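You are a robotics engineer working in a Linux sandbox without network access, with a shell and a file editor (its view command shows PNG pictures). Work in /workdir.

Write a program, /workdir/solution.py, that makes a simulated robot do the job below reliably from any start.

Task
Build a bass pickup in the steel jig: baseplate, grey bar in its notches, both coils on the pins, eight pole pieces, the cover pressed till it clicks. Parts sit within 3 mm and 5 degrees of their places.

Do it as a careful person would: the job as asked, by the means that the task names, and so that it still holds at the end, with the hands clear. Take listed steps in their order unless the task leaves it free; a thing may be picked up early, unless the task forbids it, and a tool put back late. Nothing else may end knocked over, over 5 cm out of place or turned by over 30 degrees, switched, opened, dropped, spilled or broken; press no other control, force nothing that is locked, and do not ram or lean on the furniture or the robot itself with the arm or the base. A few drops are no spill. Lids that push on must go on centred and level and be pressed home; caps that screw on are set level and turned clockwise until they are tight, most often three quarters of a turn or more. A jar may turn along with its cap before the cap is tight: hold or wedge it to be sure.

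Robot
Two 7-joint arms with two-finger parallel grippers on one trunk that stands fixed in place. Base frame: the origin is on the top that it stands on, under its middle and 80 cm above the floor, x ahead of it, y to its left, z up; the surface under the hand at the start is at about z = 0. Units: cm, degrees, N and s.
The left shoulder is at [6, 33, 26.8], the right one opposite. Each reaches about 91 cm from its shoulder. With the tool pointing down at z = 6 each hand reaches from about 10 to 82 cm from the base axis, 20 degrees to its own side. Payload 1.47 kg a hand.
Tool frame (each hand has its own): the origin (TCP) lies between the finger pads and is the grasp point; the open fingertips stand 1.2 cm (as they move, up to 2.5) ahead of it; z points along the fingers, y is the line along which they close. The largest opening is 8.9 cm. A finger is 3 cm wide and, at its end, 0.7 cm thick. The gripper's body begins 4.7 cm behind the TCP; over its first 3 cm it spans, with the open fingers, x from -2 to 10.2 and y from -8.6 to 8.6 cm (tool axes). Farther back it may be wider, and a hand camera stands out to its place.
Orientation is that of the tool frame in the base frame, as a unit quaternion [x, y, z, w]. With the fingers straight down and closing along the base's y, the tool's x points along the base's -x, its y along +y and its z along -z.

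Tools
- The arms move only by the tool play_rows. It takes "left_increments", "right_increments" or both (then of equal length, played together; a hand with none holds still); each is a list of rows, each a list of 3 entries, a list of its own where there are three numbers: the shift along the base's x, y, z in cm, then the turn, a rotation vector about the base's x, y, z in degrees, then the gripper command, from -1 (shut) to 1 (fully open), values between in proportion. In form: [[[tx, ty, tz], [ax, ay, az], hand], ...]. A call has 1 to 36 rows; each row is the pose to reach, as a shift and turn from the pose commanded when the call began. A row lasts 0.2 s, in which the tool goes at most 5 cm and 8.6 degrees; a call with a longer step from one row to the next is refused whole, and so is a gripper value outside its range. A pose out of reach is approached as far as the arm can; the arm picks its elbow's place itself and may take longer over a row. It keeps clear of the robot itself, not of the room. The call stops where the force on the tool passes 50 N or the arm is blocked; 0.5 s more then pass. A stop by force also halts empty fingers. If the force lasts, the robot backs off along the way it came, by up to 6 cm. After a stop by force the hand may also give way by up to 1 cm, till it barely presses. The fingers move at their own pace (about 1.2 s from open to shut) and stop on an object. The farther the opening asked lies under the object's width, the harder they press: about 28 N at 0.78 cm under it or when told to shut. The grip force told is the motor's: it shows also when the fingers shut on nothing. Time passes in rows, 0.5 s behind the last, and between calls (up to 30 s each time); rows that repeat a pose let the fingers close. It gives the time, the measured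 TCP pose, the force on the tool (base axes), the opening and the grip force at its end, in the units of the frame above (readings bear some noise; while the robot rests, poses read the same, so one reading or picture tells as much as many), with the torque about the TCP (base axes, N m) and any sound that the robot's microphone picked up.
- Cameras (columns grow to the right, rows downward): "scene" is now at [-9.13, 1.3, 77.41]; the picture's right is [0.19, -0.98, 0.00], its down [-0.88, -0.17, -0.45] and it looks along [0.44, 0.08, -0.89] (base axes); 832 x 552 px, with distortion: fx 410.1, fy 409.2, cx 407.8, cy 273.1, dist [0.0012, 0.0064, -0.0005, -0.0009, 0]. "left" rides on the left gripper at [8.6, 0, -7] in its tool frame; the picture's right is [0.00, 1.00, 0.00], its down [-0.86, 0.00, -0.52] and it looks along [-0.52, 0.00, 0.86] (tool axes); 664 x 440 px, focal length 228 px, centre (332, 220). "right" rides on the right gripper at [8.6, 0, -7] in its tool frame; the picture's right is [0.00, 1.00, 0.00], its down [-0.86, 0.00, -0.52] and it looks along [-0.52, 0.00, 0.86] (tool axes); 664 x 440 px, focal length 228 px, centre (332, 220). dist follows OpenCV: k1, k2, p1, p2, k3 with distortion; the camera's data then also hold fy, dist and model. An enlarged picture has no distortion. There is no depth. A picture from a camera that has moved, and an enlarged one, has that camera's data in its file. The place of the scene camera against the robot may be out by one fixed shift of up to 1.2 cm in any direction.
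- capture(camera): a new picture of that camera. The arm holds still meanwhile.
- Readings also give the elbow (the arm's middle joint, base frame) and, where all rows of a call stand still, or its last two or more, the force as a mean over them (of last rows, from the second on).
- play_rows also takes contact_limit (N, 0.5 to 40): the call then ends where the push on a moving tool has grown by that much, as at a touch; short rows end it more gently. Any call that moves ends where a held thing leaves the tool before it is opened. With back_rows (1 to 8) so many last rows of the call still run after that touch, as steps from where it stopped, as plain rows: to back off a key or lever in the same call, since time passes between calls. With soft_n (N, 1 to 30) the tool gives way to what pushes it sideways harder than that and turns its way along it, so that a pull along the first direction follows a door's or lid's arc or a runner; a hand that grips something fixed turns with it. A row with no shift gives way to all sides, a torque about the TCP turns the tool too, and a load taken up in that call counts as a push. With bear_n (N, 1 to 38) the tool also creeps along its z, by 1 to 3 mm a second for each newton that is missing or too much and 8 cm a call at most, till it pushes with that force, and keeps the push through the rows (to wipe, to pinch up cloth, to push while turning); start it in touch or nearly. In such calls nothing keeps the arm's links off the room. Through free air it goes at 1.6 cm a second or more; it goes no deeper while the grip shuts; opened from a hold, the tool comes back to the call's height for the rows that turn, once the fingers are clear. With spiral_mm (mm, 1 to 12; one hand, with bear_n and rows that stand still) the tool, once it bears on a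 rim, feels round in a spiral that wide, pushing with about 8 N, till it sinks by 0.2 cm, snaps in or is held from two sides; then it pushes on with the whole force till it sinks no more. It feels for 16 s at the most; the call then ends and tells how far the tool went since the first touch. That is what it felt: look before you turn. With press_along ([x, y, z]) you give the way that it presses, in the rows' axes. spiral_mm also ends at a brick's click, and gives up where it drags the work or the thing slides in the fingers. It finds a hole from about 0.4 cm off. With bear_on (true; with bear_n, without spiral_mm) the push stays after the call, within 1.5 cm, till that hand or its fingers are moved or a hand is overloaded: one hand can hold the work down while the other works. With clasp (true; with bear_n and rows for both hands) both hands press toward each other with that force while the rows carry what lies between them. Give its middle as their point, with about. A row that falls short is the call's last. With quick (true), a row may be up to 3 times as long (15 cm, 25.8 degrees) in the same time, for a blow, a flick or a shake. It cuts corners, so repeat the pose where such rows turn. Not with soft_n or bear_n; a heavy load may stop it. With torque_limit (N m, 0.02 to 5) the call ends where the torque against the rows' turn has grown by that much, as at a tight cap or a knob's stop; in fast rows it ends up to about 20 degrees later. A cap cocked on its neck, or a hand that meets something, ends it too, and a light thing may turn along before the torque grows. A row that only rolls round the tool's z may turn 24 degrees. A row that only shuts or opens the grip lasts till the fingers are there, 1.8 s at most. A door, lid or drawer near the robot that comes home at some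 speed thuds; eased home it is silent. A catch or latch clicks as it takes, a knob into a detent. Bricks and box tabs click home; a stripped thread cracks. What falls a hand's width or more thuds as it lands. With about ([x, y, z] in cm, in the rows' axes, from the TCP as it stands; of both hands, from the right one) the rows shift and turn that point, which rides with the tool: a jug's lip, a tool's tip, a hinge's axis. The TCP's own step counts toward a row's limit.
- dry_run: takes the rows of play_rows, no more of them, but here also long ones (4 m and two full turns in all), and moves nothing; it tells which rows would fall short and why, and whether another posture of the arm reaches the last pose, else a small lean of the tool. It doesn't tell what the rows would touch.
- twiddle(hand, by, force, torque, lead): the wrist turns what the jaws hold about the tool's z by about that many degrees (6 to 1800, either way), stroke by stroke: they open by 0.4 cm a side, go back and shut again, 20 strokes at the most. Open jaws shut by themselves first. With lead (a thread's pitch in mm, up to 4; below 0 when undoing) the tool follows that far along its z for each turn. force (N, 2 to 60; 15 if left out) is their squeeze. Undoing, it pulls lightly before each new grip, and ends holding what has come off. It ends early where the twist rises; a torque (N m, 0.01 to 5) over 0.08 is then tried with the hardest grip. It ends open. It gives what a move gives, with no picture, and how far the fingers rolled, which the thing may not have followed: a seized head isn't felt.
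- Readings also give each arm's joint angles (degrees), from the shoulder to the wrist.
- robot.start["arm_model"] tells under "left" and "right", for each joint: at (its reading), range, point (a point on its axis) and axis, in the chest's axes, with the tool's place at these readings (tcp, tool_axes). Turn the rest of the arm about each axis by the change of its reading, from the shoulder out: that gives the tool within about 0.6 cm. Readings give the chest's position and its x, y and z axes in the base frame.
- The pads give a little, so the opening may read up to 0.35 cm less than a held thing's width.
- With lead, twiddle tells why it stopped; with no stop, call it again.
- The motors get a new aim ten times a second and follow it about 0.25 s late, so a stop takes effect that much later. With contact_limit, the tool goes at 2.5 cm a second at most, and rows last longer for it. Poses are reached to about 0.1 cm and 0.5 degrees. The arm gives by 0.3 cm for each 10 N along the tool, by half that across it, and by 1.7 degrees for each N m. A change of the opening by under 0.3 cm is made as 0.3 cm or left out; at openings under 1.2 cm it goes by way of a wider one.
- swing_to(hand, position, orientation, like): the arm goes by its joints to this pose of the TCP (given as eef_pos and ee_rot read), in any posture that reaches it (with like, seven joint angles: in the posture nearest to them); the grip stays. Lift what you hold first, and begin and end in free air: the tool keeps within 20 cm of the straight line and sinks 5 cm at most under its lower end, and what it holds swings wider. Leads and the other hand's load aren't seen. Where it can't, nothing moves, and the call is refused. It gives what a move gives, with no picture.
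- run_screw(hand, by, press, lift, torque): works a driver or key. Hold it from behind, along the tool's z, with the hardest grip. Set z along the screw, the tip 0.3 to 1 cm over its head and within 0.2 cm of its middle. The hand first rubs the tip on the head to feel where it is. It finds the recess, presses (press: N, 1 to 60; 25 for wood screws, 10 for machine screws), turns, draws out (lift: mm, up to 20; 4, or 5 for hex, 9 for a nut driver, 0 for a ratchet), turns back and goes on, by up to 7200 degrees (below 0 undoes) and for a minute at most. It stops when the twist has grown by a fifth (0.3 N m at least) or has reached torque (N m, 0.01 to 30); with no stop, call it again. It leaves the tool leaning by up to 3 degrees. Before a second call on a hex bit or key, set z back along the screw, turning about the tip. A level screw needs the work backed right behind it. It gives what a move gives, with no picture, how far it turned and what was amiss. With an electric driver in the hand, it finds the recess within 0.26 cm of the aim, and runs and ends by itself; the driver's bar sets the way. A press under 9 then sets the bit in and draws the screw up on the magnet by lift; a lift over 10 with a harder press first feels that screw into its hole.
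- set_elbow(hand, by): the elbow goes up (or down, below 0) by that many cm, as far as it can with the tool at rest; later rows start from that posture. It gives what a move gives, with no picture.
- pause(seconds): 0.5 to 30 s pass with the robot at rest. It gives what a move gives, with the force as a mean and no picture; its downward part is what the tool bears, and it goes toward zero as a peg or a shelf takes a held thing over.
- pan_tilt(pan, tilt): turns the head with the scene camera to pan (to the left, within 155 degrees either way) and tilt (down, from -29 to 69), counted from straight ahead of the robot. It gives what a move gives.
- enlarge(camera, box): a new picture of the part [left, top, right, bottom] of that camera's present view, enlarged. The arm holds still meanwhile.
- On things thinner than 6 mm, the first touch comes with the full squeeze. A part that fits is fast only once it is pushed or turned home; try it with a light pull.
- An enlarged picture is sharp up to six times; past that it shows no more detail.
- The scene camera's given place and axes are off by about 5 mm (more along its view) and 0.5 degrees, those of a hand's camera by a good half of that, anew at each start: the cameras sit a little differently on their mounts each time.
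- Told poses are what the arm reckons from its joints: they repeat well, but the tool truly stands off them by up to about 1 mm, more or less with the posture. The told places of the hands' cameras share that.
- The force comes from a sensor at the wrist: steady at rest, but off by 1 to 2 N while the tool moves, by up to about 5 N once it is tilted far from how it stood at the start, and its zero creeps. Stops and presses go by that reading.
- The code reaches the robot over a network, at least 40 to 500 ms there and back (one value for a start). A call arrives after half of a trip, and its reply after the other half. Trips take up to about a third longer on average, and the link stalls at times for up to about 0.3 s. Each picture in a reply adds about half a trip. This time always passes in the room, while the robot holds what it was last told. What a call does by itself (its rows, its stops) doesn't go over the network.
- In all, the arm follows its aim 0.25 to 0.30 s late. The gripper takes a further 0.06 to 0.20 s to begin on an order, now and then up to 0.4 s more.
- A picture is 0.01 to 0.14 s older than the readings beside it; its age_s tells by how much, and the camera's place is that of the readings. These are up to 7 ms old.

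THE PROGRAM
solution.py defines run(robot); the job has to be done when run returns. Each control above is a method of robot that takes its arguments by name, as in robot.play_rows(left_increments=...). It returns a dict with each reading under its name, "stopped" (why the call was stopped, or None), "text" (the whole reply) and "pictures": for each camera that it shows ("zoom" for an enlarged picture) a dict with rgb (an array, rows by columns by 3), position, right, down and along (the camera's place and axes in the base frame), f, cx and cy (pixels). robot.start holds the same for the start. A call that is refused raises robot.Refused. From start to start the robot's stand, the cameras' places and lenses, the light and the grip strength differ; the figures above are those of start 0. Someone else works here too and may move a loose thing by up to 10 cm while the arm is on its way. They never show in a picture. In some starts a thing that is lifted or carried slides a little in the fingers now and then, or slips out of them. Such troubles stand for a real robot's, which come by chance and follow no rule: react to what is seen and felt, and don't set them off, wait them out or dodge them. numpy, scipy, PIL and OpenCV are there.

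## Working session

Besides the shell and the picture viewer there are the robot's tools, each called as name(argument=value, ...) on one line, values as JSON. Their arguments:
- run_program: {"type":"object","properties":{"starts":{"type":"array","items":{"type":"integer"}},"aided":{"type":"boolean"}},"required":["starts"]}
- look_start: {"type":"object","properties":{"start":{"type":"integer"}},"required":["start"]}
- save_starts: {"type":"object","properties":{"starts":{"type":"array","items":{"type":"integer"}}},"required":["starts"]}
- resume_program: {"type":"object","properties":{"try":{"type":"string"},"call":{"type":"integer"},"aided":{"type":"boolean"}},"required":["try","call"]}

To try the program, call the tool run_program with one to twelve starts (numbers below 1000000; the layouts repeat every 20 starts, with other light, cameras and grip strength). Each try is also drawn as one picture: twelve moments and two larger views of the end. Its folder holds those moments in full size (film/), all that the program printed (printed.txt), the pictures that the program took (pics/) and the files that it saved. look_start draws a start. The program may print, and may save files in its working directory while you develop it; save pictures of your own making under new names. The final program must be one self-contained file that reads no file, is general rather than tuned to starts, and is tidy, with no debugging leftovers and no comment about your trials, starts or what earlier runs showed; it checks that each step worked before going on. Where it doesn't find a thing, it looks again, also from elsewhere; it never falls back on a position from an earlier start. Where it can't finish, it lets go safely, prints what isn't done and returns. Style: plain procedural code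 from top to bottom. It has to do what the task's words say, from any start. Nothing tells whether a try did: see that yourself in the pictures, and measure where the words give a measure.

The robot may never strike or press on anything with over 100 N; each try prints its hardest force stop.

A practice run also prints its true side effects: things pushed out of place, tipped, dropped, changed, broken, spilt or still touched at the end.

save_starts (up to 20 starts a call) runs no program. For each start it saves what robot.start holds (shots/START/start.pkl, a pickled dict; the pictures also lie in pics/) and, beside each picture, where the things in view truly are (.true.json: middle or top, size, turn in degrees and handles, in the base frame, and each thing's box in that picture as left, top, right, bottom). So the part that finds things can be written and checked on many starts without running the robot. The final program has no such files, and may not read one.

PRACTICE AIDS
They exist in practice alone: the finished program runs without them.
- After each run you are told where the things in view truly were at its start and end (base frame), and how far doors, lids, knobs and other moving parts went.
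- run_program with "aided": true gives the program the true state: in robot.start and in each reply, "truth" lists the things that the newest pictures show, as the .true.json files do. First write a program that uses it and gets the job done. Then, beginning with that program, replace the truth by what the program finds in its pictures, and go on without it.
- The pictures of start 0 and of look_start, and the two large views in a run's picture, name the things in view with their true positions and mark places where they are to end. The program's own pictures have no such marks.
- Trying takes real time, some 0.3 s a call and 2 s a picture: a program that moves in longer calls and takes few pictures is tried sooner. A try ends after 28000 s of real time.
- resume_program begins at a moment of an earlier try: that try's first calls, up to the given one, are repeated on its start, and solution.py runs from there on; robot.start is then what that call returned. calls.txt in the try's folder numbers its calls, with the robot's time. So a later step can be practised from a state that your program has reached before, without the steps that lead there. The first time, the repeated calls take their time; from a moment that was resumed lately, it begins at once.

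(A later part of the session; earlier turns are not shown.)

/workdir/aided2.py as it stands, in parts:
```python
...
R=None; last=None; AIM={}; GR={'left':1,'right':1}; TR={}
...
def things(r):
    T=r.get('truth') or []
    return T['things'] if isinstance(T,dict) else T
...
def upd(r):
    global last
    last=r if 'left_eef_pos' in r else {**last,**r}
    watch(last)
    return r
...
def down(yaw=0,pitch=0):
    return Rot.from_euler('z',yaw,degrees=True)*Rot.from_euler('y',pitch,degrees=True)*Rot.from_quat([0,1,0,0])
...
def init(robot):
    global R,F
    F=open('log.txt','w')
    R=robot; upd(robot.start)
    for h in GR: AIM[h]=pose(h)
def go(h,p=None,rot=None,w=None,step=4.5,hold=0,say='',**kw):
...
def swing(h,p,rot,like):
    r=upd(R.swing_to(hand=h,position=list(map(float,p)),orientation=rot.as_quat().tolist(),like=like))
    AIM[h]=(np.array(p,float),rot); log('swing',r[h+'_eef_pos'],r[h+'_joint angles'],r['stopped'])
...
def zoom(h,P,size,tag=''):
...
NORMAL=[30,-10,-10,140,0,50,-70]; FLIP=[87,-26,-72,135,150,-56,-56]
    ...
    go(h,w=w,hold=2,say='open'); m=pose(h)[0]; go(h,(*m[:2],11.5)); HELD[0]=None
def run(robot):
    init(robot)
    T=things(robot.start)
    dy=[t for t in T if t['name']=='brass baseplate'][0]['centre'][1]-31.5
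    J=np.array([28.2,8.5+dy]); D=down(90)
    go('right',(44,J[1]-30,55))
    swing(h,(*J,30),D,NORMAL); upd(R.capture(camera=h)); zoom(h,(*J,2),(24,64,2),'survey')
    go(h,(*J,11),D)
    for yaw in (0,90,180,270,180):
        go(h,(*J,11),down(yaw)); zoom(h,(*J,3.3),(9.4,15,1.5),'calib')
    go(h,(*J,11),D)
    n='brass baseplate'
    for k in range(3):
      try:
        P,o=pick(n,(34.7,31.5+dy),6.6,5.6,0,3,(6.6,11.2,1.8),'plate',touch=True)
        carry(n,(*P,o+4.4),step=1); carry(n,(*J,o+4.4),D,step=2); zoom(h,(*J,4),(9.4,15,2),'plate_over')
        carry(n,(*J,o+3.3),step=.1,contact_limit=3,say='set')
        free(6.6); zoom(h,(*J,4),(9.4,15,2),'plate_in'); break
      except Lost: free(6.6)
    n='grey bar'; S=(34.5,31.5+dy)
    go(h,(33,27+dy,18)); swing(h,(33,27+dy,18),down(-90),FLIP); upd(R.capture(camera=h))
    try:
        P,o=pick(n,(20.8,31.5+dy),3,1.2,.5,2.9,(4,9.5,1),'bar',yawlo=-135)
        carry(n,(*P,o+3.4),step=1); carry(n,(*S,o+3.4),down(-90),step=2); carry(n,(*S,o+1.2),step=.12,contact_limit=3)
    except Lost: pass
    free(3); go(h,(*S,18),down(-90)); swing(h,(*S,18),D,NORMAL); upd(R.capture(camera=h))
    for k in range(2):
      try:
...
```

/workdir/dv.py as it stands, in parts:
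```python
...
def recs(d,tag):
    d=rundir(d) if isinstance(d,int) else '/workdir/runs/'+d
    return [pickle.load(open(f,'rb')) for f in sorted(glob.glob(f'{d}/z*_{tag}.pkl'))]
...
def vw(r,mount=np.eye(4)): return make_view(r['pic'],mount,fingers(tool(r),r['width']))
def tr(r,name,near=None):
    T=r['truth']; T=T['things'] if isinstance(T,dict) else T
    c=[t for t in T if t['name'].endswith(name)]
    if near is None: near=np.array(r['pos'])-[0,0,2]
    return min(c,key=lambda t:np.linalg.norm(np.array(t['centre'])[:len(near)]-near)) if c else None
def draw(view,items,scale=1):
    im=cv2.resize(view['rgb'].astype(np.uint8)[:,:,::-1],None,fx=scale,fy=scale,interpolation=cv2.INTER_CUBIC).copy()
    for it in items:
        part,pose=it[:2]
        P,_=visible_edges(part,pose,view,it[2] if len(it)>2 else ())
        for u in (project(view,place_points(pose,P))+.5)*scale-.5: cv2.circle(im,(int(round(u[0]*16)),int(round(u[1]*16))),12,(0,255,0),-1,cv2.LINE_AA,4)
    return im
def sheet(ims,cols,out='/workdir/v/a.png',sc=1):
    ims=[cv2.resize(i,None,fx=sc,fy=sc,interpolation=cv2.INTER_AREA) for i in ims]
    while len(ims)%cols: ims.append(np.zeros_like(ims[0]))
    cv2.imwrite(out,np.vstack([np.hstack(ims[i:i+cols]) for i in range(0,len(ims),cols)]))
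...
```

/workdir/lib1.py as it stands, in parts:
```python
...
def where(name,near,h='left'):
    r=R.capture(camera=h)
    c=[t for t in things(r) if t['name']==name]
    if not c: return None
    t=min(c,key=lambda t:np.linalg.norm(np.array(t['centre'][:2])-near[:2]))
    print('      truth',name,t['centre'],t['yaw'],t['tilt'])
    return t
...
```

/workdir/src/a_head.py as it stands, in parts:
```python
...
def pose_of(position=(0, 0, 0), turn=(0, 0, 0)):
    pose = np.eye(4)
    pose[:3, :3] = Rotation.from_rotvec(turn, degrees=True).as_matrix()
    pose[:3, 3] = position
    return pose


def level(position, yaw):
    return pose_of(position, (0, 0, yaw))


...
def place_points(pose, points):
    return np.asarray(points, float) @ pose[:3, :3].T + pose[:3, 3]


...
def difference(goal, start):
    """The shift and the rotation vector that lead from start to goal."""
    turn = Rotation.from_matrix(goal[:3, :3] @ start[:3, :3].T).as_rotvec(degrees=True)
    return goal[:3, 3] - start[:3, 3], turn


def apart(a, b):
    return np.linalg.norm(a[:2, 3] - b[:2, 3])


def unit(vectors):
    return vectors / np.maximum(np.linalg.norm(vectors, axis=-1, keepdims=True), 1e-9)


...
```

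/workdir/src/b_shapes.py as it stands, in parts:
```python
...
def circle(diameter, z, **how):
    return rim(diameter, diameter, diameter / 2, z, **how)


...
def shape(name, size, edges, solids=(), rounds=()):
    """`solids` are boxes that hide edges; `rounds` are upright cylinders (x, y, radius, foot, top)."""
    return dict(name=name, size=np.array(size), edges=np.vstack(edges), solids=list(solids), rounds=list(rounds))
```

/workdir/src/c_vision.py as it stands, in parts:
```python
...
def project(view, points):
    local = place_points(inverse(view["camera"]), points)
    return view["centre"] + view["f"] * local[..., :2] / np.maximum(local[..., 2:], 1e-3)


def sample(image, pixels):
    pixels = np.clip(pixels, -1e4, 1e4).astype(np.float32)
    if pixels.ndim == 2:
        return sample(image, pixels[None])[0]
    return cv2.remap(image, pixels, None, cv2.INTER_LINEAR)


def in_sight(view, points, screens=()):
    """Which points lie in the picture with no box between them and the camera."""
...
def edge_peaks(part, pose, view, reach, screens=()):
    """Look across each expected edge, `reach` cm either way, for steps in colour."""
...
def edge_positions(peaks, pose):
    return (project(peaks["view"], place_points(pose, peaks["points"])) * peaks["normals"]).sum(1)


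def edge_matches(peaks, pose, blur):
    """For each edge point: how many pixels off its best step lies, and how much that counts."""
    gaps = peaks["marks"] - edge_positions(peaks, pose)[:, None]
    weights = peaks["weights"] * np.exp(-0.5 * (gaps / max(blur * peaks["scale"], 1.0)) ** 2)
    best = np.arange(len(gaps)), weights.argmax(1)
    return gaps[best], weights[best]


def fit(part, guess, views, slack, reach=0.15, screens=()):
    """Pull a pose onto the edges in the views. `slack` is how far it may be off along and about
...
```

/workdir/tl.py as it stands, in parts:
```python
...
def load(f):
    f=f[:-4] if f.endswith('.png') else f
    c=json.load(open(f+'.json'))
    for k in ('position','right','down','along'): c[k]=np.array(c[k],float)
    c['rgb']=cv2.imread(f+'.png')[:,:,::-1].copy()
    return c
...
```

View /workdir/v/a.png

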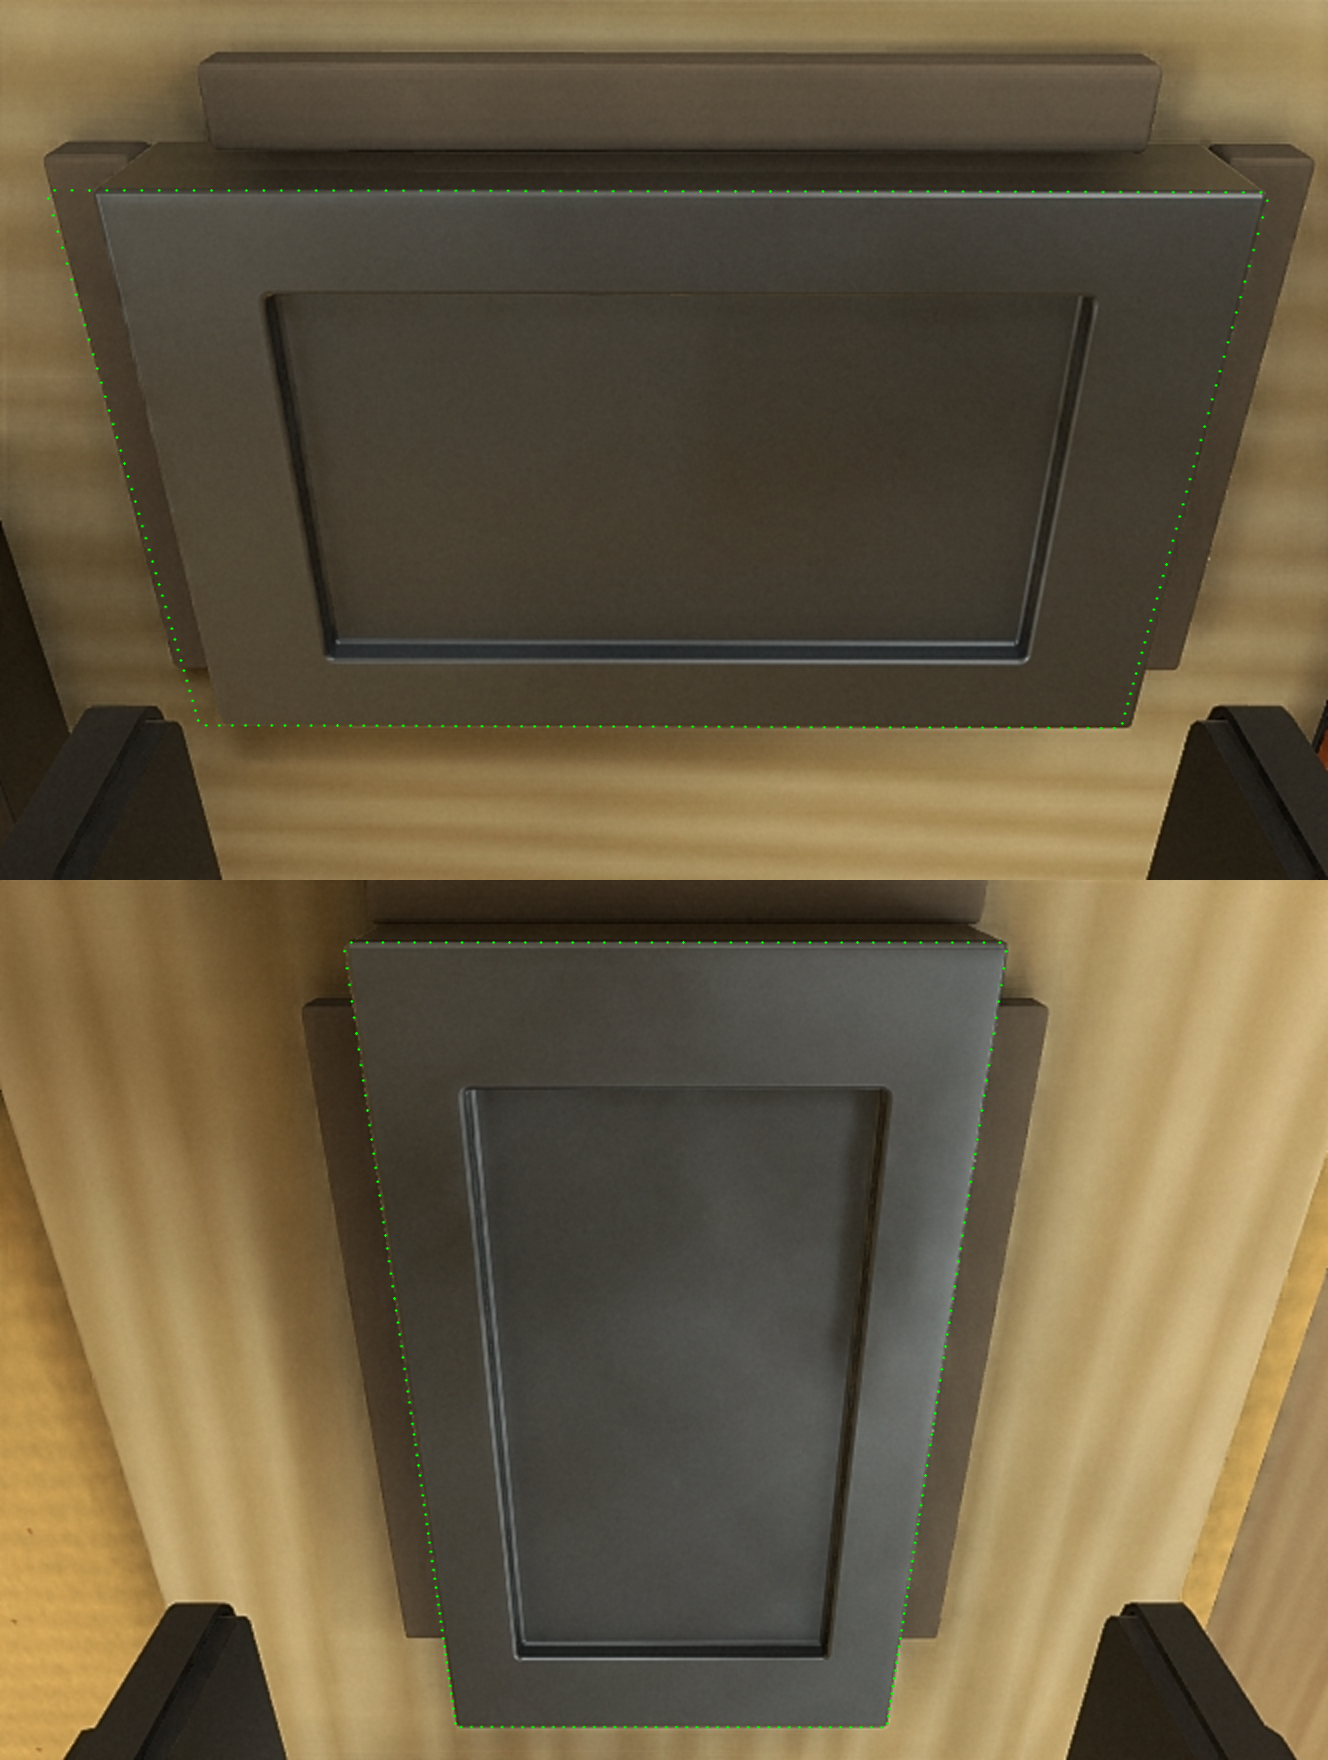

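```bash
cd /workdir && cat >> src/c_vision.py <<'E'
def search(part, view, centre, radius, yaws, count=4, screens=(), base=np.eye(4)):
    """Level poses at the height of `centre` where the part's edges match a view best.
    Each of the part's levels is matched in the picture as drawn flat at that level."""
    eye = view["camera"][:3, 3]
    cell = np.clip(np.linalg.norm(eye - centre) / view["f"], min(0.08, part["size"][0] / 25), 0.2)
    cell = max(cell, radius / 150)
    edges = part["edges"][np.abs(part["edges"][:, 5]) < 0.5]
    edges = edges[np.linspace(0, len(edges) - 1, min(len(edges), 130)).astype(int)]
    inner, margin = int(radius / cell) + 1, int(np.linalg.norm(edges[:, :2], axis=1).max() / cell) + 2
    ticks = cell * np.arange(-inner - margin, inner + margin + 1)
    ground = np.stack([*np.meshgrid(centre[0] + ticks, centre[1] + ticks), np.full((len(ticks),) * 2, centre[2])], -1)
    shrink = max(0.5, 0.4 * cell * view["f"] / np.linalg.norm(eye - centre))
    image = cv2.GaussianBlur(20 * np.sqrt(view["rgb"] + 8), (0, 0), shrink)
    bins = np.radians(np.arange(12) * 15)
    answers = {}
    for z in np.unique(edges[:, 2]):
        points = ground + (0, 0, z)
        flat = sample(image, project(view, points))
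        right, ahead = (cv2.Scharr(flat, -1, *d, scale=1 / 32) for d in ((1, 0), (0, 1)))
        xx, xy, yy = (right * right).sum(-1), (right * ahead).sum(-1), (ahead * ahead).sum(-1)
        strength, direction = np.sqrt(xx + yy), 0.5 * np.arctan2(2 * xy, xx - yy)
        strength = strength / (strength + 3 * view["faint"])
        seen = in_sight(view, points[::3, ::3], screens).astype(np.uint8)
        seen = cv2.resize(seen, strength.shape, interpolation=cv2.INTER_NEAREST) > 0
        answers[z] = [np.where(seen, cv2.GaussianBlur(cv2.dilate(strength * np.cos(direction - np.float32(b)) ** 8,
                                                                 np.ones((2, 2))), (3, 3), 0), 0.15) for b in bins]
    best, best_yaw = np.zeros((2, 2 * inner + 1, 2 * inner + 1), np.float32)
    for yaw in yaws:
        pose = level(centre, yaw)
        sight = unit(place_points(inverse(pose), eye) - edges[:, :3])
        facing = edges[np.maximum((sight * edges[:, 6:9]).sum(1), (sight * edges[:, 9:]).sum(1)) > 0]
        cells = np.round(facing[:, :2] @ pose[:2, :2].T / cell).astype(int) + margin
        kinds = np.round((np.degrees(np.arctan2(facing[:, 4], facing[:, 3])) + yaw + 90) / 15).astype(int) % 12
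        score = np.zeros_like(best)
        for (i, j), kind, z in zip(cells, kinds, facing[:, 2]):
            score += answers[z][kind][j:j + len(best), i:i + len(best)]
        score /= len(facing)
        best_yaw[score > best] = yaw
        best = np.maximum(best, score)
    poses = []
    for _ in range(count):
        j, i = np.unravel_index(best.argmax(), best.shape)
        poses.append(level(np.add(centre, ((i - inner - 0.5) * cell, (j - inner - 0.5) * cell, 0)), best_yaw[j, i]))
        cv2.circle(best, (int(i), int(j)), int(min(radius / 3, 0.8) / cell) + 1, 0, -1)
    return poses


def calibrate(part, views, poses):
    """The camera's true seat on its mount and the part's pose, from the part's apparent
    pose in views from several sides. The part's height is left as the views give it."""
    def unpack(values):
        return pose_of(values[:3], values[3:6]), poses[0] @ pose_of(values[6:9], values[9:])

    def errors(values):
        mount, pose = unpack(values)
        terms = [values[:3] / 0.3, values[3:6] / 0.4, values[9:11] / 0.2]
        for view, (peaks, marks, weights) in zip(views, matched):
            view["camera"] = view["told"] @ mount
            terms.append(weights * (edge_positions(peaks, pose) - marks))
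        return np.concatenate(terms)

    values = np.zeros(12)
    for blur in (0.03, 0.05, 0.025):
        matched = []
        for view, pose in zip(views, poses if not values.any() else [unpack(values)[1]] * len(views)):
            peaks = edge_peaks(part, pose, view, 0.1)
            gaps, weights = edge_matches(peaks, pose, blur)
            matched.append((peaks, edge_positions(peaks, pose) + gaps, np.sqrt(weights) / 3))
        values = least_squares(errors, values, loss="soft_l1", f_scale=0.5, x_scale="jac").x
        errors(values)
    return unpack(values)


E
cat > t1.py <<'E'
from dv import *
JIG=shape('jig',(14,8.4,2.2),[rim(13.96,8.36,0,2.19),rim(10.4,5.8,.05,2.19,hole=True)])
floor=rim(10.35,5.75,0,1.85,hole=True); floor[:,6:9]=0
JIG=shape('jig',(14,8.4,2.2),[JIG['edges'],floor])
C={}
for s in range(1,16):
    V=[];Ps=[];out=[]
    t0=time.time()
    for k,r in enumerate(recs(s,'calib')):
        v=vw(r); t=tr(r,'jig'); g=level((*t['centre'][:2],1.6),90)
        c=[fit(JIG,p,[v],(.3,.3,.4,.7,.7,1),.3) for p in search(JIG,v,g[:3,3],1.2,[90],3)]
        p,sup=max(c,key=lambda a:a[1]); V.append(v); Ps.append(p); out.append(round(sup,2))
    m,p=calibrate(JIG,V,Ps); C[s]=(m,p)
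    res=[fit(JIG,p,[v],(.3,.3,.001,.001,.001,1),.06) for v in V]
    print(s,np.array(out),m[:3,3],difference(m,np.eye(4))[1],p[:3,3]-g[:3,3],difference(p,g)[1],'res',np.round([apart(q,p) for q,_ in res],3),np.round([u for _,u in res],2),round(time.time()-t0,1))
pickle.dump(C,open('v/cal.pkl','wb'))
E
python3 t1.py
```

```text
1 [0.95 0.85 0.88 0.87 0.86] [-0.079  0.21  -0.055] [0.425 0.075 0.022] [ 0.051 -0.014  0.145] [0.048 0.152 0.139] res [0.016 0.009 0.026 0.024 0.019] [0.95 0.85 0.84 0.84 0.83] 2.8
2 [0.95 0.85 0.85 0.85 0.84] [ 0.152  0.579 -0.004] [0.496 0.187 0.013] [0.01  0.057 0.717] [ 0.161  0.125 -0.132] res [0.009 0.015 0.005 0.006 0.022] [0.95 0.86 0.84 0.78 0.79] 2.4
3 [0.96 0.91 0.87 0.86 0.88] [0.021 0.024 0.5  ] [ 0.249 -0.057 -0.081] [-0.016  0.117 -0.452] [ 0.07  -0.099 -0.08 ] res [0.007 0.023 0.008 0.006 0.008] [0.96 0.86 0.87 0.84 0.89] 2.4
4 [0.93 0.86 0.86 0.9  0.85] [0.17  0.084 0.691] [ 0.388 -0.182 -0.11 ] [ 0.031 -0.058 -0.599] [ 0.06  -0.127  0.355] res [0.005 0.005 0.027 0.023 0.01 ] [0.93 0.85 0.84 0.86 0.81] 2.5
5 [0.93 0.87 0.87 0.89 0.9 ] [-0.171  0.063 -0.01 ] [0.434 0.025 0.016] [ 0.01   0.002 -0.308] [-0.133 -0.107  0.051] res [0.011 0.02  0.017 0.026 0.005] [0.93 0.85 0.86 0.85 0.9 ] 2.3
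6 [0.94 0.86 0.86 0.9  0.85] [-0.096  0.143  0.155] [0.122 0.294 0.088] [-0.014 -0.042  0.1  ] [ 0.077 -0.168  0.092] res [0.003 0.011 0.003 0.009 0.022] [0.94 0.86 0.8  0.87 0.79] 2.4
7 [0.96 0.86 0.9  0.87 0.87] [-0.005  0.113 -0.012] [ 0.651  0.018 -0.016] [-0.055 -0.017  0.275] [-0.035  0.018 -0.207] res [0.007 0.014 0.019 0.004 0.011] [0.96 0.85 0.87 0.87 0.87] 2.3
8 [0.87 0.83 0.87 0.87 0.89] [-0.081 -0.02  -0.058] [0.346 0.305 0.081] [ 0.105 -0.025 -0.395] [-0.079 -0.195  0.2  ] res [0.008 0.02  0.01  0.011 0.033] [0.94 0.82 0.83 0.87 0.86] 2.3
9 [0.75 0.85 0.86 0.85 0.83] [ 0.657  0.043 -0.023] [ 0.19   0.051 -0.027] [-0.022 -0.023 -0.568] [0.027 0.1   0.104] res [0.024 0.02  0.005 0.012 0.003] [0.9  0.85 0.87 0.84 0.89] 2.4
10 [0.93 0.84 0.87 0.88 0.83] [0.38  0.118 0.239] [ 0.103 -0.035 -0.068] [-0.062 -0.006 -0.151] [0.063 0.134 0.395] res [0.013 0.023 0.02  0.024 0.006] [0.93 0.84 0.85 0.83 0.81] 2.4
11 [0.95 0.91 0.9  0.87 0.89] [-0.051 -0.037 -0.044] [ 0.142  0.015 -0.005] [ 0.007 -0.018 -0.342] [0.044 0.026 0.201] res [0.002 0.013 0.012 0.014 0.007] [0.96 0.85 0.89 0.86 0.88] 2.3
12 [0.96 0.87 0.83 0.88 0.8 ] [-0.097  0.077  0.271] [0.153 0.104 0.066] [-0.019  0.049 -0.038] [ 0.187 -0.047  0.755] res [0.01  0.027 0.029 0.014 0.014] [0.96 0.87 0.79 0.85 0.75] 2.4
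13 [0.8  0.82 0.85 0.87 0.85] [-0.159 -0.224  0.019] [0.393 0.035 0.097] [-0.012 -0.051 -0.639] [ 0.003 -0.071  0.245] res [0.024 0.022 0.006 0.027 0.011] [0.86 0.81 0.84 0.86 0.84] 2.4
14 [0.96 0.81 0.84 0.83 0.81] [ 0.181 -0.495 -0.507] [-0.126 -0.008 -0.069] [ 0.031  0.002 -0.322] [ 0.145 -0.145  0.084] res [0.012 0.041 0.011 0.022 0.004] [0.96 0.87 0.84 0.84 0.82] 2.4
15 [0.93 0.84 0.88 0.85 0.88] [0.012 0.118 0.004] [0.424 0.086 0.064] [ 0.033  0.113 -0.353] [ 0.185 -0.082 -0.323] res [0.019 0.011 0.014 0.024 0.015] [0.93 0.81 0.87 0.82 0.85] 2.4
```

```bash
cd /workdir && python3 - <<'E'
s=open('src/c_vision.py').read()
s=s.replace('''def calibrate(part, views, poses):
    """The camera's true seat on its mount and the part's pose, from the part's apparent
    pose in views from several sides. The part's height is left as the views give it."""''','''def calibrate(part, views, poses, height):
    """The camera's true seat on its mount and the part's pose, from the part's apparent
    pose in views from several sides and the height at which it is known to stand."""''')
s=s.replace("values[9:11] / 0.2]","values[9:11] / 0.1, [(pose[2, 3] - height) / 0.002]]")
open('src/c_vision.py','w').write(s)
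E
sed -i 's/m,p=calibrate(JIG,V,Ps)/m,p=calibrate(JIG,V,Ps,1.65)/' t1.py && python3 t1.py | cut -c1-150 | head -5
cat > dims.py <<'E'
from dv import *
def refine(build,par,obs,slack=(.3,.3,.02,.05,.05,2),free=None,its=3,prior=.1):
    """build(par)->shape ; obs: list of [views,pose,screens]"""
    keys=free or list(par); par=dict(par); p0=dict(par)
    for it in range(its):
        part=build(par); A=np.eye(len(keys))/prior**2; b=np.array([p0[k]-par[k] for k in keys])/prior**2; sups=[]
        D=[(build({**par,k:par[k]+1e-4})['edges'][:,:3]-part['edges'][:,:3])/1e-4 for k in keys]
        from scipy.spatial import cKDTree
        tree=cKDTree(part['edges'][:,:3])
        for o in obs:
            o[1],sup=fit(part,o[1],o[0],slack,.25 if it==0 else .08,o[2]); sups.append(sup)
            Js=[];ws=[];gs=[]
            for v in o[0]:
                pk=edge_peaks(part,o[1],v,.1,o[2])
                if not pk: continue
                g,w=edge_matches(pk,o[1],.05 if it==0 else .025); now=edge_positions(pk,o[1]); d,idx=tree.query(pk['points']); w=w*(d<1e-6)
                J=[(edge_positions(pk,o[1]@pose_of(d[:3],d[3:]))-now)/1e-3 for d in 1e-3*np.eye(6)]
                J+=[(edge_positions({**pk,'points':pk['points']+1e-3*d[idx]},o[1])-now)/1e-3 for d in D]
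                Js.append(np.array(J)); ws.append(w/4); gs.append(g)
            if not Js: continue
            J=np.hstack(Js); w=np.concatenate(ws); g=np.concatenate(gs); H=(J*w)@J.T; r=J@(w*g)
            Hp=H[:6,:6]+np.diag(1/np.square(slack)); K=H[6:,:6]@inverse(Hp)
            A+=H[6:,6:]-K@H[:6,6:]; b+=r[6:]-K@r[:6]
        d=np.linalg.solve(A,b)
        for k,x in zip(keys,d): par[k]+=x
        print({k:round(float(par[k]),3) for k in keys},'sup',np.round(np.percentile(sups,[0,50,100]),2))
    print('   sd',np.sqrt(np.diag(inverse(A))))
    return par
C=pickle.load(open('v/cal.pkl','rb'))
E
cat > t2.py <<'E'
from dims import *
def coil(p):
    L,W,H,F=p['L'],p['W'],p['H'],p['F']
    E=[rim(L,W,W/2,H),rim(L,W,W/2,0,-1)]
    E+=[circle(p['D'],H,at=(x*p['s'],0),hole=True) for x in (-1.5,-.5,.5,1.5)]+[circle(p['d'],H,at=(x*p['a'],0),hole=True) for x in(-1,1)]
    return shape('coil',(L,W,H),E)
obs=[]
for s in range(1,16):
    for a,b in zip(recs(s,'coil_pre'),recs(s,'coil_grip')):
        t=tr(a,'coil'); u=tr(b,'coil')
        if np.linalg.norm(np.subtract(t['centre'],u['centre']))>.15: continue
        obs.append([[vw(a,C[s][0])],level((*t['centre'][:2],1.65),t['yaw']),()])
p=refine(coil,dict(L=9.6,W=2.4,H=1.27,F=.1,D=1.05,d=.46,s=1.9,a=4.3),obs,free=['L','W','H','D','d','s','a'])
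ims=[draw(o[0][0],[(coil(p),o[1])]) for o in obs[:2]]
def cover(p):
    L,W,H=p['L'],p['W'],p['H']
    E=[rim(L,W,p['r'],H),rim(p['L0'],p['W0'],p['r'],0,-1)]
    E+=[circle(p['D'],H,at=(x*p['s'],y*p['t']),hole=True) for x in (-1.5,-.5,.5,1.5) for y in(-1,1)]
    return shape('cover',(L,W,H),E)
obs=[]
for s in range(1,16):
    a=recs(s,'cover_pre')[-1]; t=tr(a,'cover')
    obs.append([[vw(a,C[s][0])],level((*t['centre'][:2],1.65),t['yaw']),()])
p=refine(cover,dict(L=10.21,W=5.61,L0=10.21,W0=5.61,H=2.2,r=.45,D=1.12,s=1.9,t=1.25),obs)
ims+=[draw(o[0][0],[(cover(p),o[1])]) for o in obs[:2]]
sheet(ims,2)
E
python3 t2.py
```

```text
1 [0.95 0.85 0.88 0.87 0.86] [-0.08   0.162  0.026] [0.428 0.08  0.025] [ 0.052 -0.014  0.05 ] [0.042 0.118 0.139] res [0.016 0.01  0.026 0.023 0.019]
2 [0.95 0.85 0.85 0.85 0.84] [0.15  0.235 0.566] [0.5   0.191 0.012] [0.011 0.058 0.05 ] [ 0.138  0.089 -0.131] res [0.01  0.017 0.004 0.005 0.024] [0
3 [0.96 0.91 0.87 0.86 0.88] [0.023 0.282 0.07 ] [ 0.247 -0.062 -0.088] [-0.016  0.117  0.05 ] [ 0.073 -0.129 -0.072] res [0.008 0.025 0.008 0.007 0.0
4 [0.93 0.86 0.86 0.9  0.85] [0.176 0.415 0.136] [ 0.371 -0.2   -0.13 ] [ 0.033 -0.058  0.05 ] [ 0.077 -0.184  0.377] res [0.006 0.004 0.028 0.026 0.0
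5 [0.93 0.87 0.87 0.89 0.9 ] [-0.166  0.247 -0.315] [0.432 0.01  0.009] [0.011 0.003 0.05 ] [-0.104 -0.14   0.044] res [0.011 0.022 0.016 0.025 0.005]
{'L': 9.756, 'W': 2.442, 'H': 1.124, 'D': 1.039, 'd': 0.426, 's': 1.93, 'a': 4.32} sup [0.82 0.86 0.9 ]
{'L': 9.82, 'W': 2.457, 'H': 1.044, 'D': 1.044, 'd': 0.428, 's': 1.941, 'a': 4.343} sup [0.87 0.91 0.95]
{'L': 9.884, 'W': 2.473, 'H': 0.958, 'D': 1.051, 'd': 0.43, 's': 1.953, 'a': 4.37} sup [0.89 0.93 0.98]
   sd [0.018 0.004 0.019 0.003 0.004 0.003 0.007]
{'L': 10.23, 'W': 5.57, 'L0': 10.23, 'W0': 5.56, 'H': 2.229, 'r': 0.415, 'D': 1.1, 's': 1.894, 't': 1.256} sup [0.75 0.85 0.94]
{'L': 10.241, 'W': 5.566, 'L0': 10.226, 'W0': 5.547, 'H': 2.23, 'r': 0.409, 'D': 1.098, 's': 1.893, 't': 1.258} sup [0.92 0.96 0.97]
{'L': 10.25, 'W': 5.566, 'L0': 10.229, 'W0': 5.551, 'H': 2.227, 'r': 0.411, 'D': 1.097, 's': 1.894, 't': 1.259} sup [0.92 0.96 0.98]
   sd [0.037 0.02  0.061 0.036 0.046 0.014 0.005 0.007 0.005]
```

View /workdir/v/a.png

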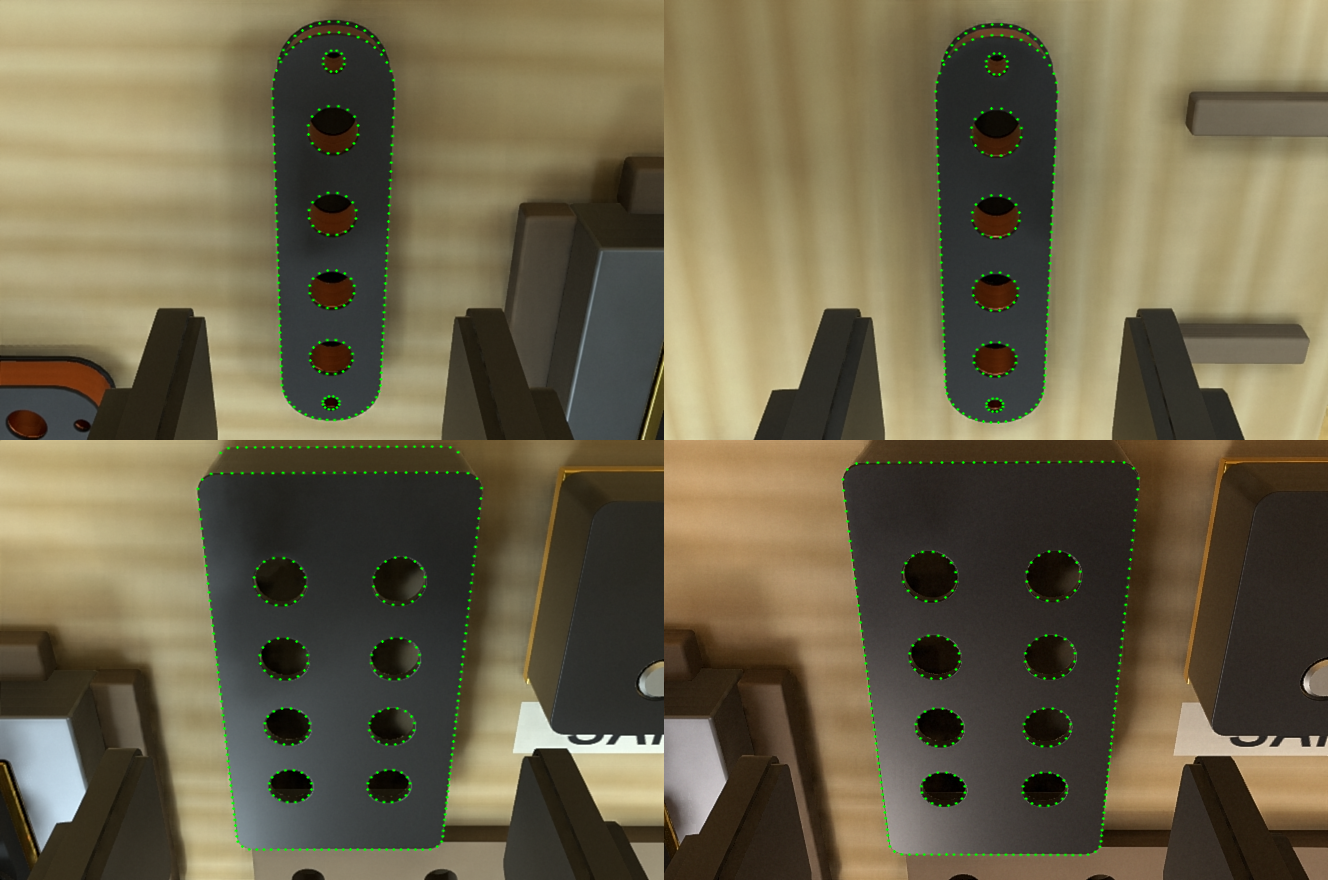

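```bash
cd /workdir && python3 - <<'E'
s=open('aided2.py').read()
s=s[:s.index('def run(robot)')]
open('lib2.py','w').write(s)
open('solution.py','w').write(s+'''
def run(robot):
    init(robot)
    T=things(robot.start)
    dy=[t for t in T if t['name']=='brass baseplate'][0]['centre'][1]-31.5
    J=np.array([28.2,8.5+dy]); D=down(90)
    for pan,tilt in ((0,63),):
        upd(R.pan_tilt(pan=pan,tilt=tilt)); z=upd(R.enlarge(camera='scene',box=[240,160,560,372])); pickle.dump(dict(pic=z['pictures']['zoom'],truth=z.get('truth')),open('z000_scene.pkl','wb'))
    go('right',(44,J[1]-30,55))
    swing(h,(*J,20),D,NORMAL)
    for P,yaw in ((J+[0,21],90),(J+[0,-20],90),(J+[0,-20],180)):
        go(h,(*P,22),down(yaw)); zoom(h,(*P,2),(24,26,2),'survey')
    for yaw,z,o in ((0,11,(0,0)),(45,16,(0,0)),(90,11,(0,0)),(90,12,(3,0)),(90,12,(-3,0)),(90,17,(0,0)),(180,11,(0,0)),(180,12,(0,3)),(180,12,(0,-3)),(225,16,(0,0)),(270,11,(0,0)),(270,17,(0,0))):
        go(h,(*(J+o),z),down(yaw)); zoom(h,(*J,3.3),(9.4,15,1.5),'calib')
    go(h,(*J,11),down(180)); go(h,(*J,11),D,w=6.6); go(h,(*J,6.6)); go(h,(*J,5.4),step=.05,contact_limit=2,say='touch'); print(pose(h)[0],last[h+'_gripper_width'],last[h+'_wrist_force']); go(h,(*J,11),w=8.9)
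    for tag,P,size in (('coil',(31.7,21+dy,2.3),(11,4,2)),('plate',(34.7,31.5+dy,2.4),(7,11.5,2)),('cover',(33,-5+dy,2.7),(11.5,7,3)),('pole',(24.9,-8.2+dy,3.3),(3,3,2))):
        for yaw,z in ((20,11),(90,10),(135,15),(180,10),(250,11)):
            go(h,(*P[:2],z),down(yaw)); zoom(h,P,size,tag)
        go(h,(*P[:2],14),down(135))
''')
E
```

```text
(no output)
```

run_program(starts=[21,24,25], aided=true)

```text
start 21: the program ran to its end; ended at 110 s after 83 calls; force stops 0; side effects: none; picture: runs/016_start21/film.png
truly, at the start (base frame, cm): brass baseplate middle [34.7, 26.5, 2.5], turned -90.0 degrees; grey bar middle [20.8, 26.5, 2.6], turned -90.0 degrees; copper coil middle [26.7, 26.5, 2.2], turned -90.0 degrees; copper coil middle [31.7, 16.0, 2.2], turned 0.0 degrees; pole piece middle [20.7, -9.0, 2.7], turned -90.0 degrees; pole piece middle [20.7, -13.2, 2.7], turned -90.0 degrees; pole piece middle [20.7, -17.4, 2.7], turned -90.0 degrees; pole piece middle [20.7, -21.6, 2.7], turned -90.0 degrees; pole piece middle [24.9, -9.0, 2.7], turned -90.0 degrees; pole piece middle [24.9, -13.2, 2.7], turned -90.0 degrees; pole piece middle [24.9, -17.4, 2.7], turned -90.0 degrees; pole piece middle [24.9, -21.6, 2.7], turned -90.0 degrees; black pickup cover middle [33.0, -10.0, 2.7], turned 0.0 degrees; steel threaded insert middle [42.5, -10.0, 1.0], turned -70.0 degrees; brass threaded insert middle [45.5, -1.5, 1.0], turned -70.0 degrees; long hex key middle [42.6, -23.6, 1.4], turned -12.0 degrees
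truly, at the end (base frame, cm): brass baseplate middle [34.7, 26.5, 2.5], turned -90.0 degrees; grey bar middle [20.8, 26.5, 2.6], turned -90.0 degrees; copper coil middle [26.7, 26.5, 2.2], turned -90.0 degrees; copper coil middle [31.7, 16.0, 2.2], turned 0.0 degrees; pole piece middle [20.7, -9.0, 2.7], turned -90.0 degrees; pole piece middle [20.7, -13.2, 2.7], turned -90.0 degrees; pole piece middle [20.7, -17.4, 2.7], turned -90.0 degrees; pole piece middle [20.7, -21.6, 2.7], turned -90.0 degrees; pole piece middle [24.9, -9.0, 2.7], turned -90.0 degrees; pole piece middle [24.9, -13.2, 2.7], turned -90.0 degrees; pole piece middle [24.9, -17.4, 2.7], turned -90.0 degrees; pole piece middle [24.9, -21.6, 2.7], turned -90.0 degrees; black pickup cover middle [33.0, -10.0, 2.7], turned 0.0 degrees; pickup assembly board middle [28.2, 3.5, 2.3], turned -90.0 degrees; steel pickup jig middle [28.2, 3.5, 2.7], turned -90.0 degrees; steel threaded insert middle [42.5, -10.0, 1.0], turned -70.0 degrees
[28.19  3.49  5.76] 6.6 [0.1, 0.1, 0.5]

start 24: the program ran to its end; ended at 124 s after 83 calls; force stops 0; side effects: none; picture: runs/016_start24/film.png
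truly, at the start (base frame, cm): brass baseplate middle [34.7, 31.5, 2.5], turned -90.0 degrees; grey bar middle [20.8, 31.5, 2.6], turned -90.0 degrees; copper coil middle [26.7, 31.5, 2.2], turned -90.0 degrees; copper coil middle [31.7, 21.0, 2.2], turned 0.0 degrees; pole piece middle [20.7, -4.0, 2.7], turned -90.0 degrees; pole piece middle [20.7, -8.2, 2.7], turned -90.0 degrees; pole piece middle [20.7, -12.4, 2.7], turned -90.0 degrees; pole piece middle [20.7, -16.6, 2.7], turned -90.0 degrees; pole piece middle [24.9, -4.0, 2.7], turned -90.0 degrees; pole piece middle [24.9, -8.2, 2.7], turned -90.0 degrees; pole piece middle [24.9, -12.4, 2.7], turned -90.0 degrees; pole piece middle [24.9, -16.6, 2.7], turned -90.0 degrees; black pickup cover middle [33.0, -5.0, 2.7], turned 0.0 degrees; black neck bolt middle [45.0, 34.0, 4.0], turned -98.0 degrees; steel threaded insert middle [42.5, -5.0, 1.0], turned -70.0 degrees; pencil middle [47.5, 17.0, 0.8], turned -82.0 degrees
truly, at the end (base frame, cm): brass baseplate middle [34.7, 31.5, 2.5], turned -90.0 degrees; grey bar middle [20.8, 31.5, 2.6], turned -90.0 degrees; copper coil middle [26.7, 31.5, 2.2], turned -90.0 degrees; copper coil middle [31.7, 21.0, 2.2], turned 0.0 degrees; pole piece middle [20.7, -4.0, 2.7], turned -90.0 degrees; pole piece middle [20.7, -8.2, 2.7], turned -90.0 degrees; pole piece middle [20.7, -12.4, 2.7], turned -90.0 degrees; pole piece middle [20.7, -16.6, 2.7], turned -90.0 degrees; pole piece middle [24.9, -4.0, 2.7], turned -90.0 degrees; pole piece middle [24.9, -8.2, 2.7], turned -90.0 degrees; pole piece middle [24.9, -12.4, 2.7], turned -90.0 degrees; pole piece middle [24.9, -16.6, 2.7], turned -90.0 degrees; black pickup cover middle [33.0, -5.0, 2.7],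 turned 0.0 degrees; pickup assembly board middle [28.2, 8.5, 2.3], turned -90.0 degrees; steel pickup jig middle [28.2, 8.5, 2.7], turned -90.0 degrees; steel threaded insert middle [42.5, -5.0, 1.0], turned -70.0 degrees
[28.18  8.47  5.76] 6.6 [0.2, -0.2, 0.7]

start 25: the program ran to its end; ended at 113 s after 83 calls; force stops 0; side effects: none; picture: runs/016_start25/film.png
truly, at the start (base frame, cm): brass baseplate middle [34.7, 26.5, 2.5], turned -90.0 degrees; grey bar middle [20.8, 26.5, 2.6], turned -90.0 degrees; copper coil middle [26.7, 26.5, 2.2], turned -90.0 degrees; copper coil middle [31.7, 16.0, 2.2], turned 0.0 degrees; pole piece middle [20.7, -9.0, 2.7], turned -90.0 degrees; pole piece middle [20.7, -13.2, 2.7], turned -90.0 degrees; pole piece middle [20.7, -17.4, 2.7], turned -90.0 degrees; pole piece middle [20.7, -21.6, 2.7], turned -90.0 degrees; pole piece middle [24.9, -9.0, 2.7], turned -90.0 degrees; pole piece middle [24.9, -13.2, 2.7], turned -90.0 degrees; pole piece middle [24.9, -17.4, 2.7], turned -90.0 degrees; pole piece middle [24.9, -21.6, 2.7], turned -90.0 degrees; black pickup cover middle [33.0, -10.0, 2.7], turned 0.0 degrees; black neck bolt middle [45.0, 29.0, 4.0], turned -98.0 degrees; mahogany trial block middle [45.0, 29.0, 1.8], turned -98.0 degrees; pencil middle [47.5, 12.0, 0.8], turned -82.0 degrees
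truly, at the end (base frame, cm): brass baseplate middle [34.7, 26.5, 2.5], turned -90.0 degrees; grey bar middle [20.8, 26.5, 2.6], turned -90.0 degrees; copper coil middle [26.7, 26.5, 2.2], turned -90.0 degrees; copper coil middle [31.7, 16.0, 2.2], turned 0.0 degrees; pole piece middle [20.7, -9.0, 2.7], turned -90.0 degrees; pole piece middle [20.7, -13.2, 2.7], turned -90.0 degrees; pole piece middle [20.7, -17.4, 2.7], turned -90.0 degrees; pole piece middle [20.7, -21.6, 2.7], turned -90.0 degrees; pole piece middle [24.9, -9.0, 2.7], turned -90.0 degrees; pole piece middle [24.9, -13.2, 2.7], turned -90.0 degrees; pole piece middle [24.9, -17.4, 2.7], turned -90.0 degrees; pole piece middle [24.9, -21.6, 2.7], turned -90.0 degrees; black pickup cover middle [33.0, -10.0, 2.7], turned 0.0 degrees; pickup assembly board middle [28.2, 3.5, 2.3], turned -90.0 degrees; steel pickup jig middle [28.2, 3.5, 2.7], turned -90.0 degrees; steel threaded insert middle [42.5, -10.0, 1.0], turned -70.0 degrees
[28.2   3.5   5.75] 6.61 [-0.2, 0.4, 0.3]
```

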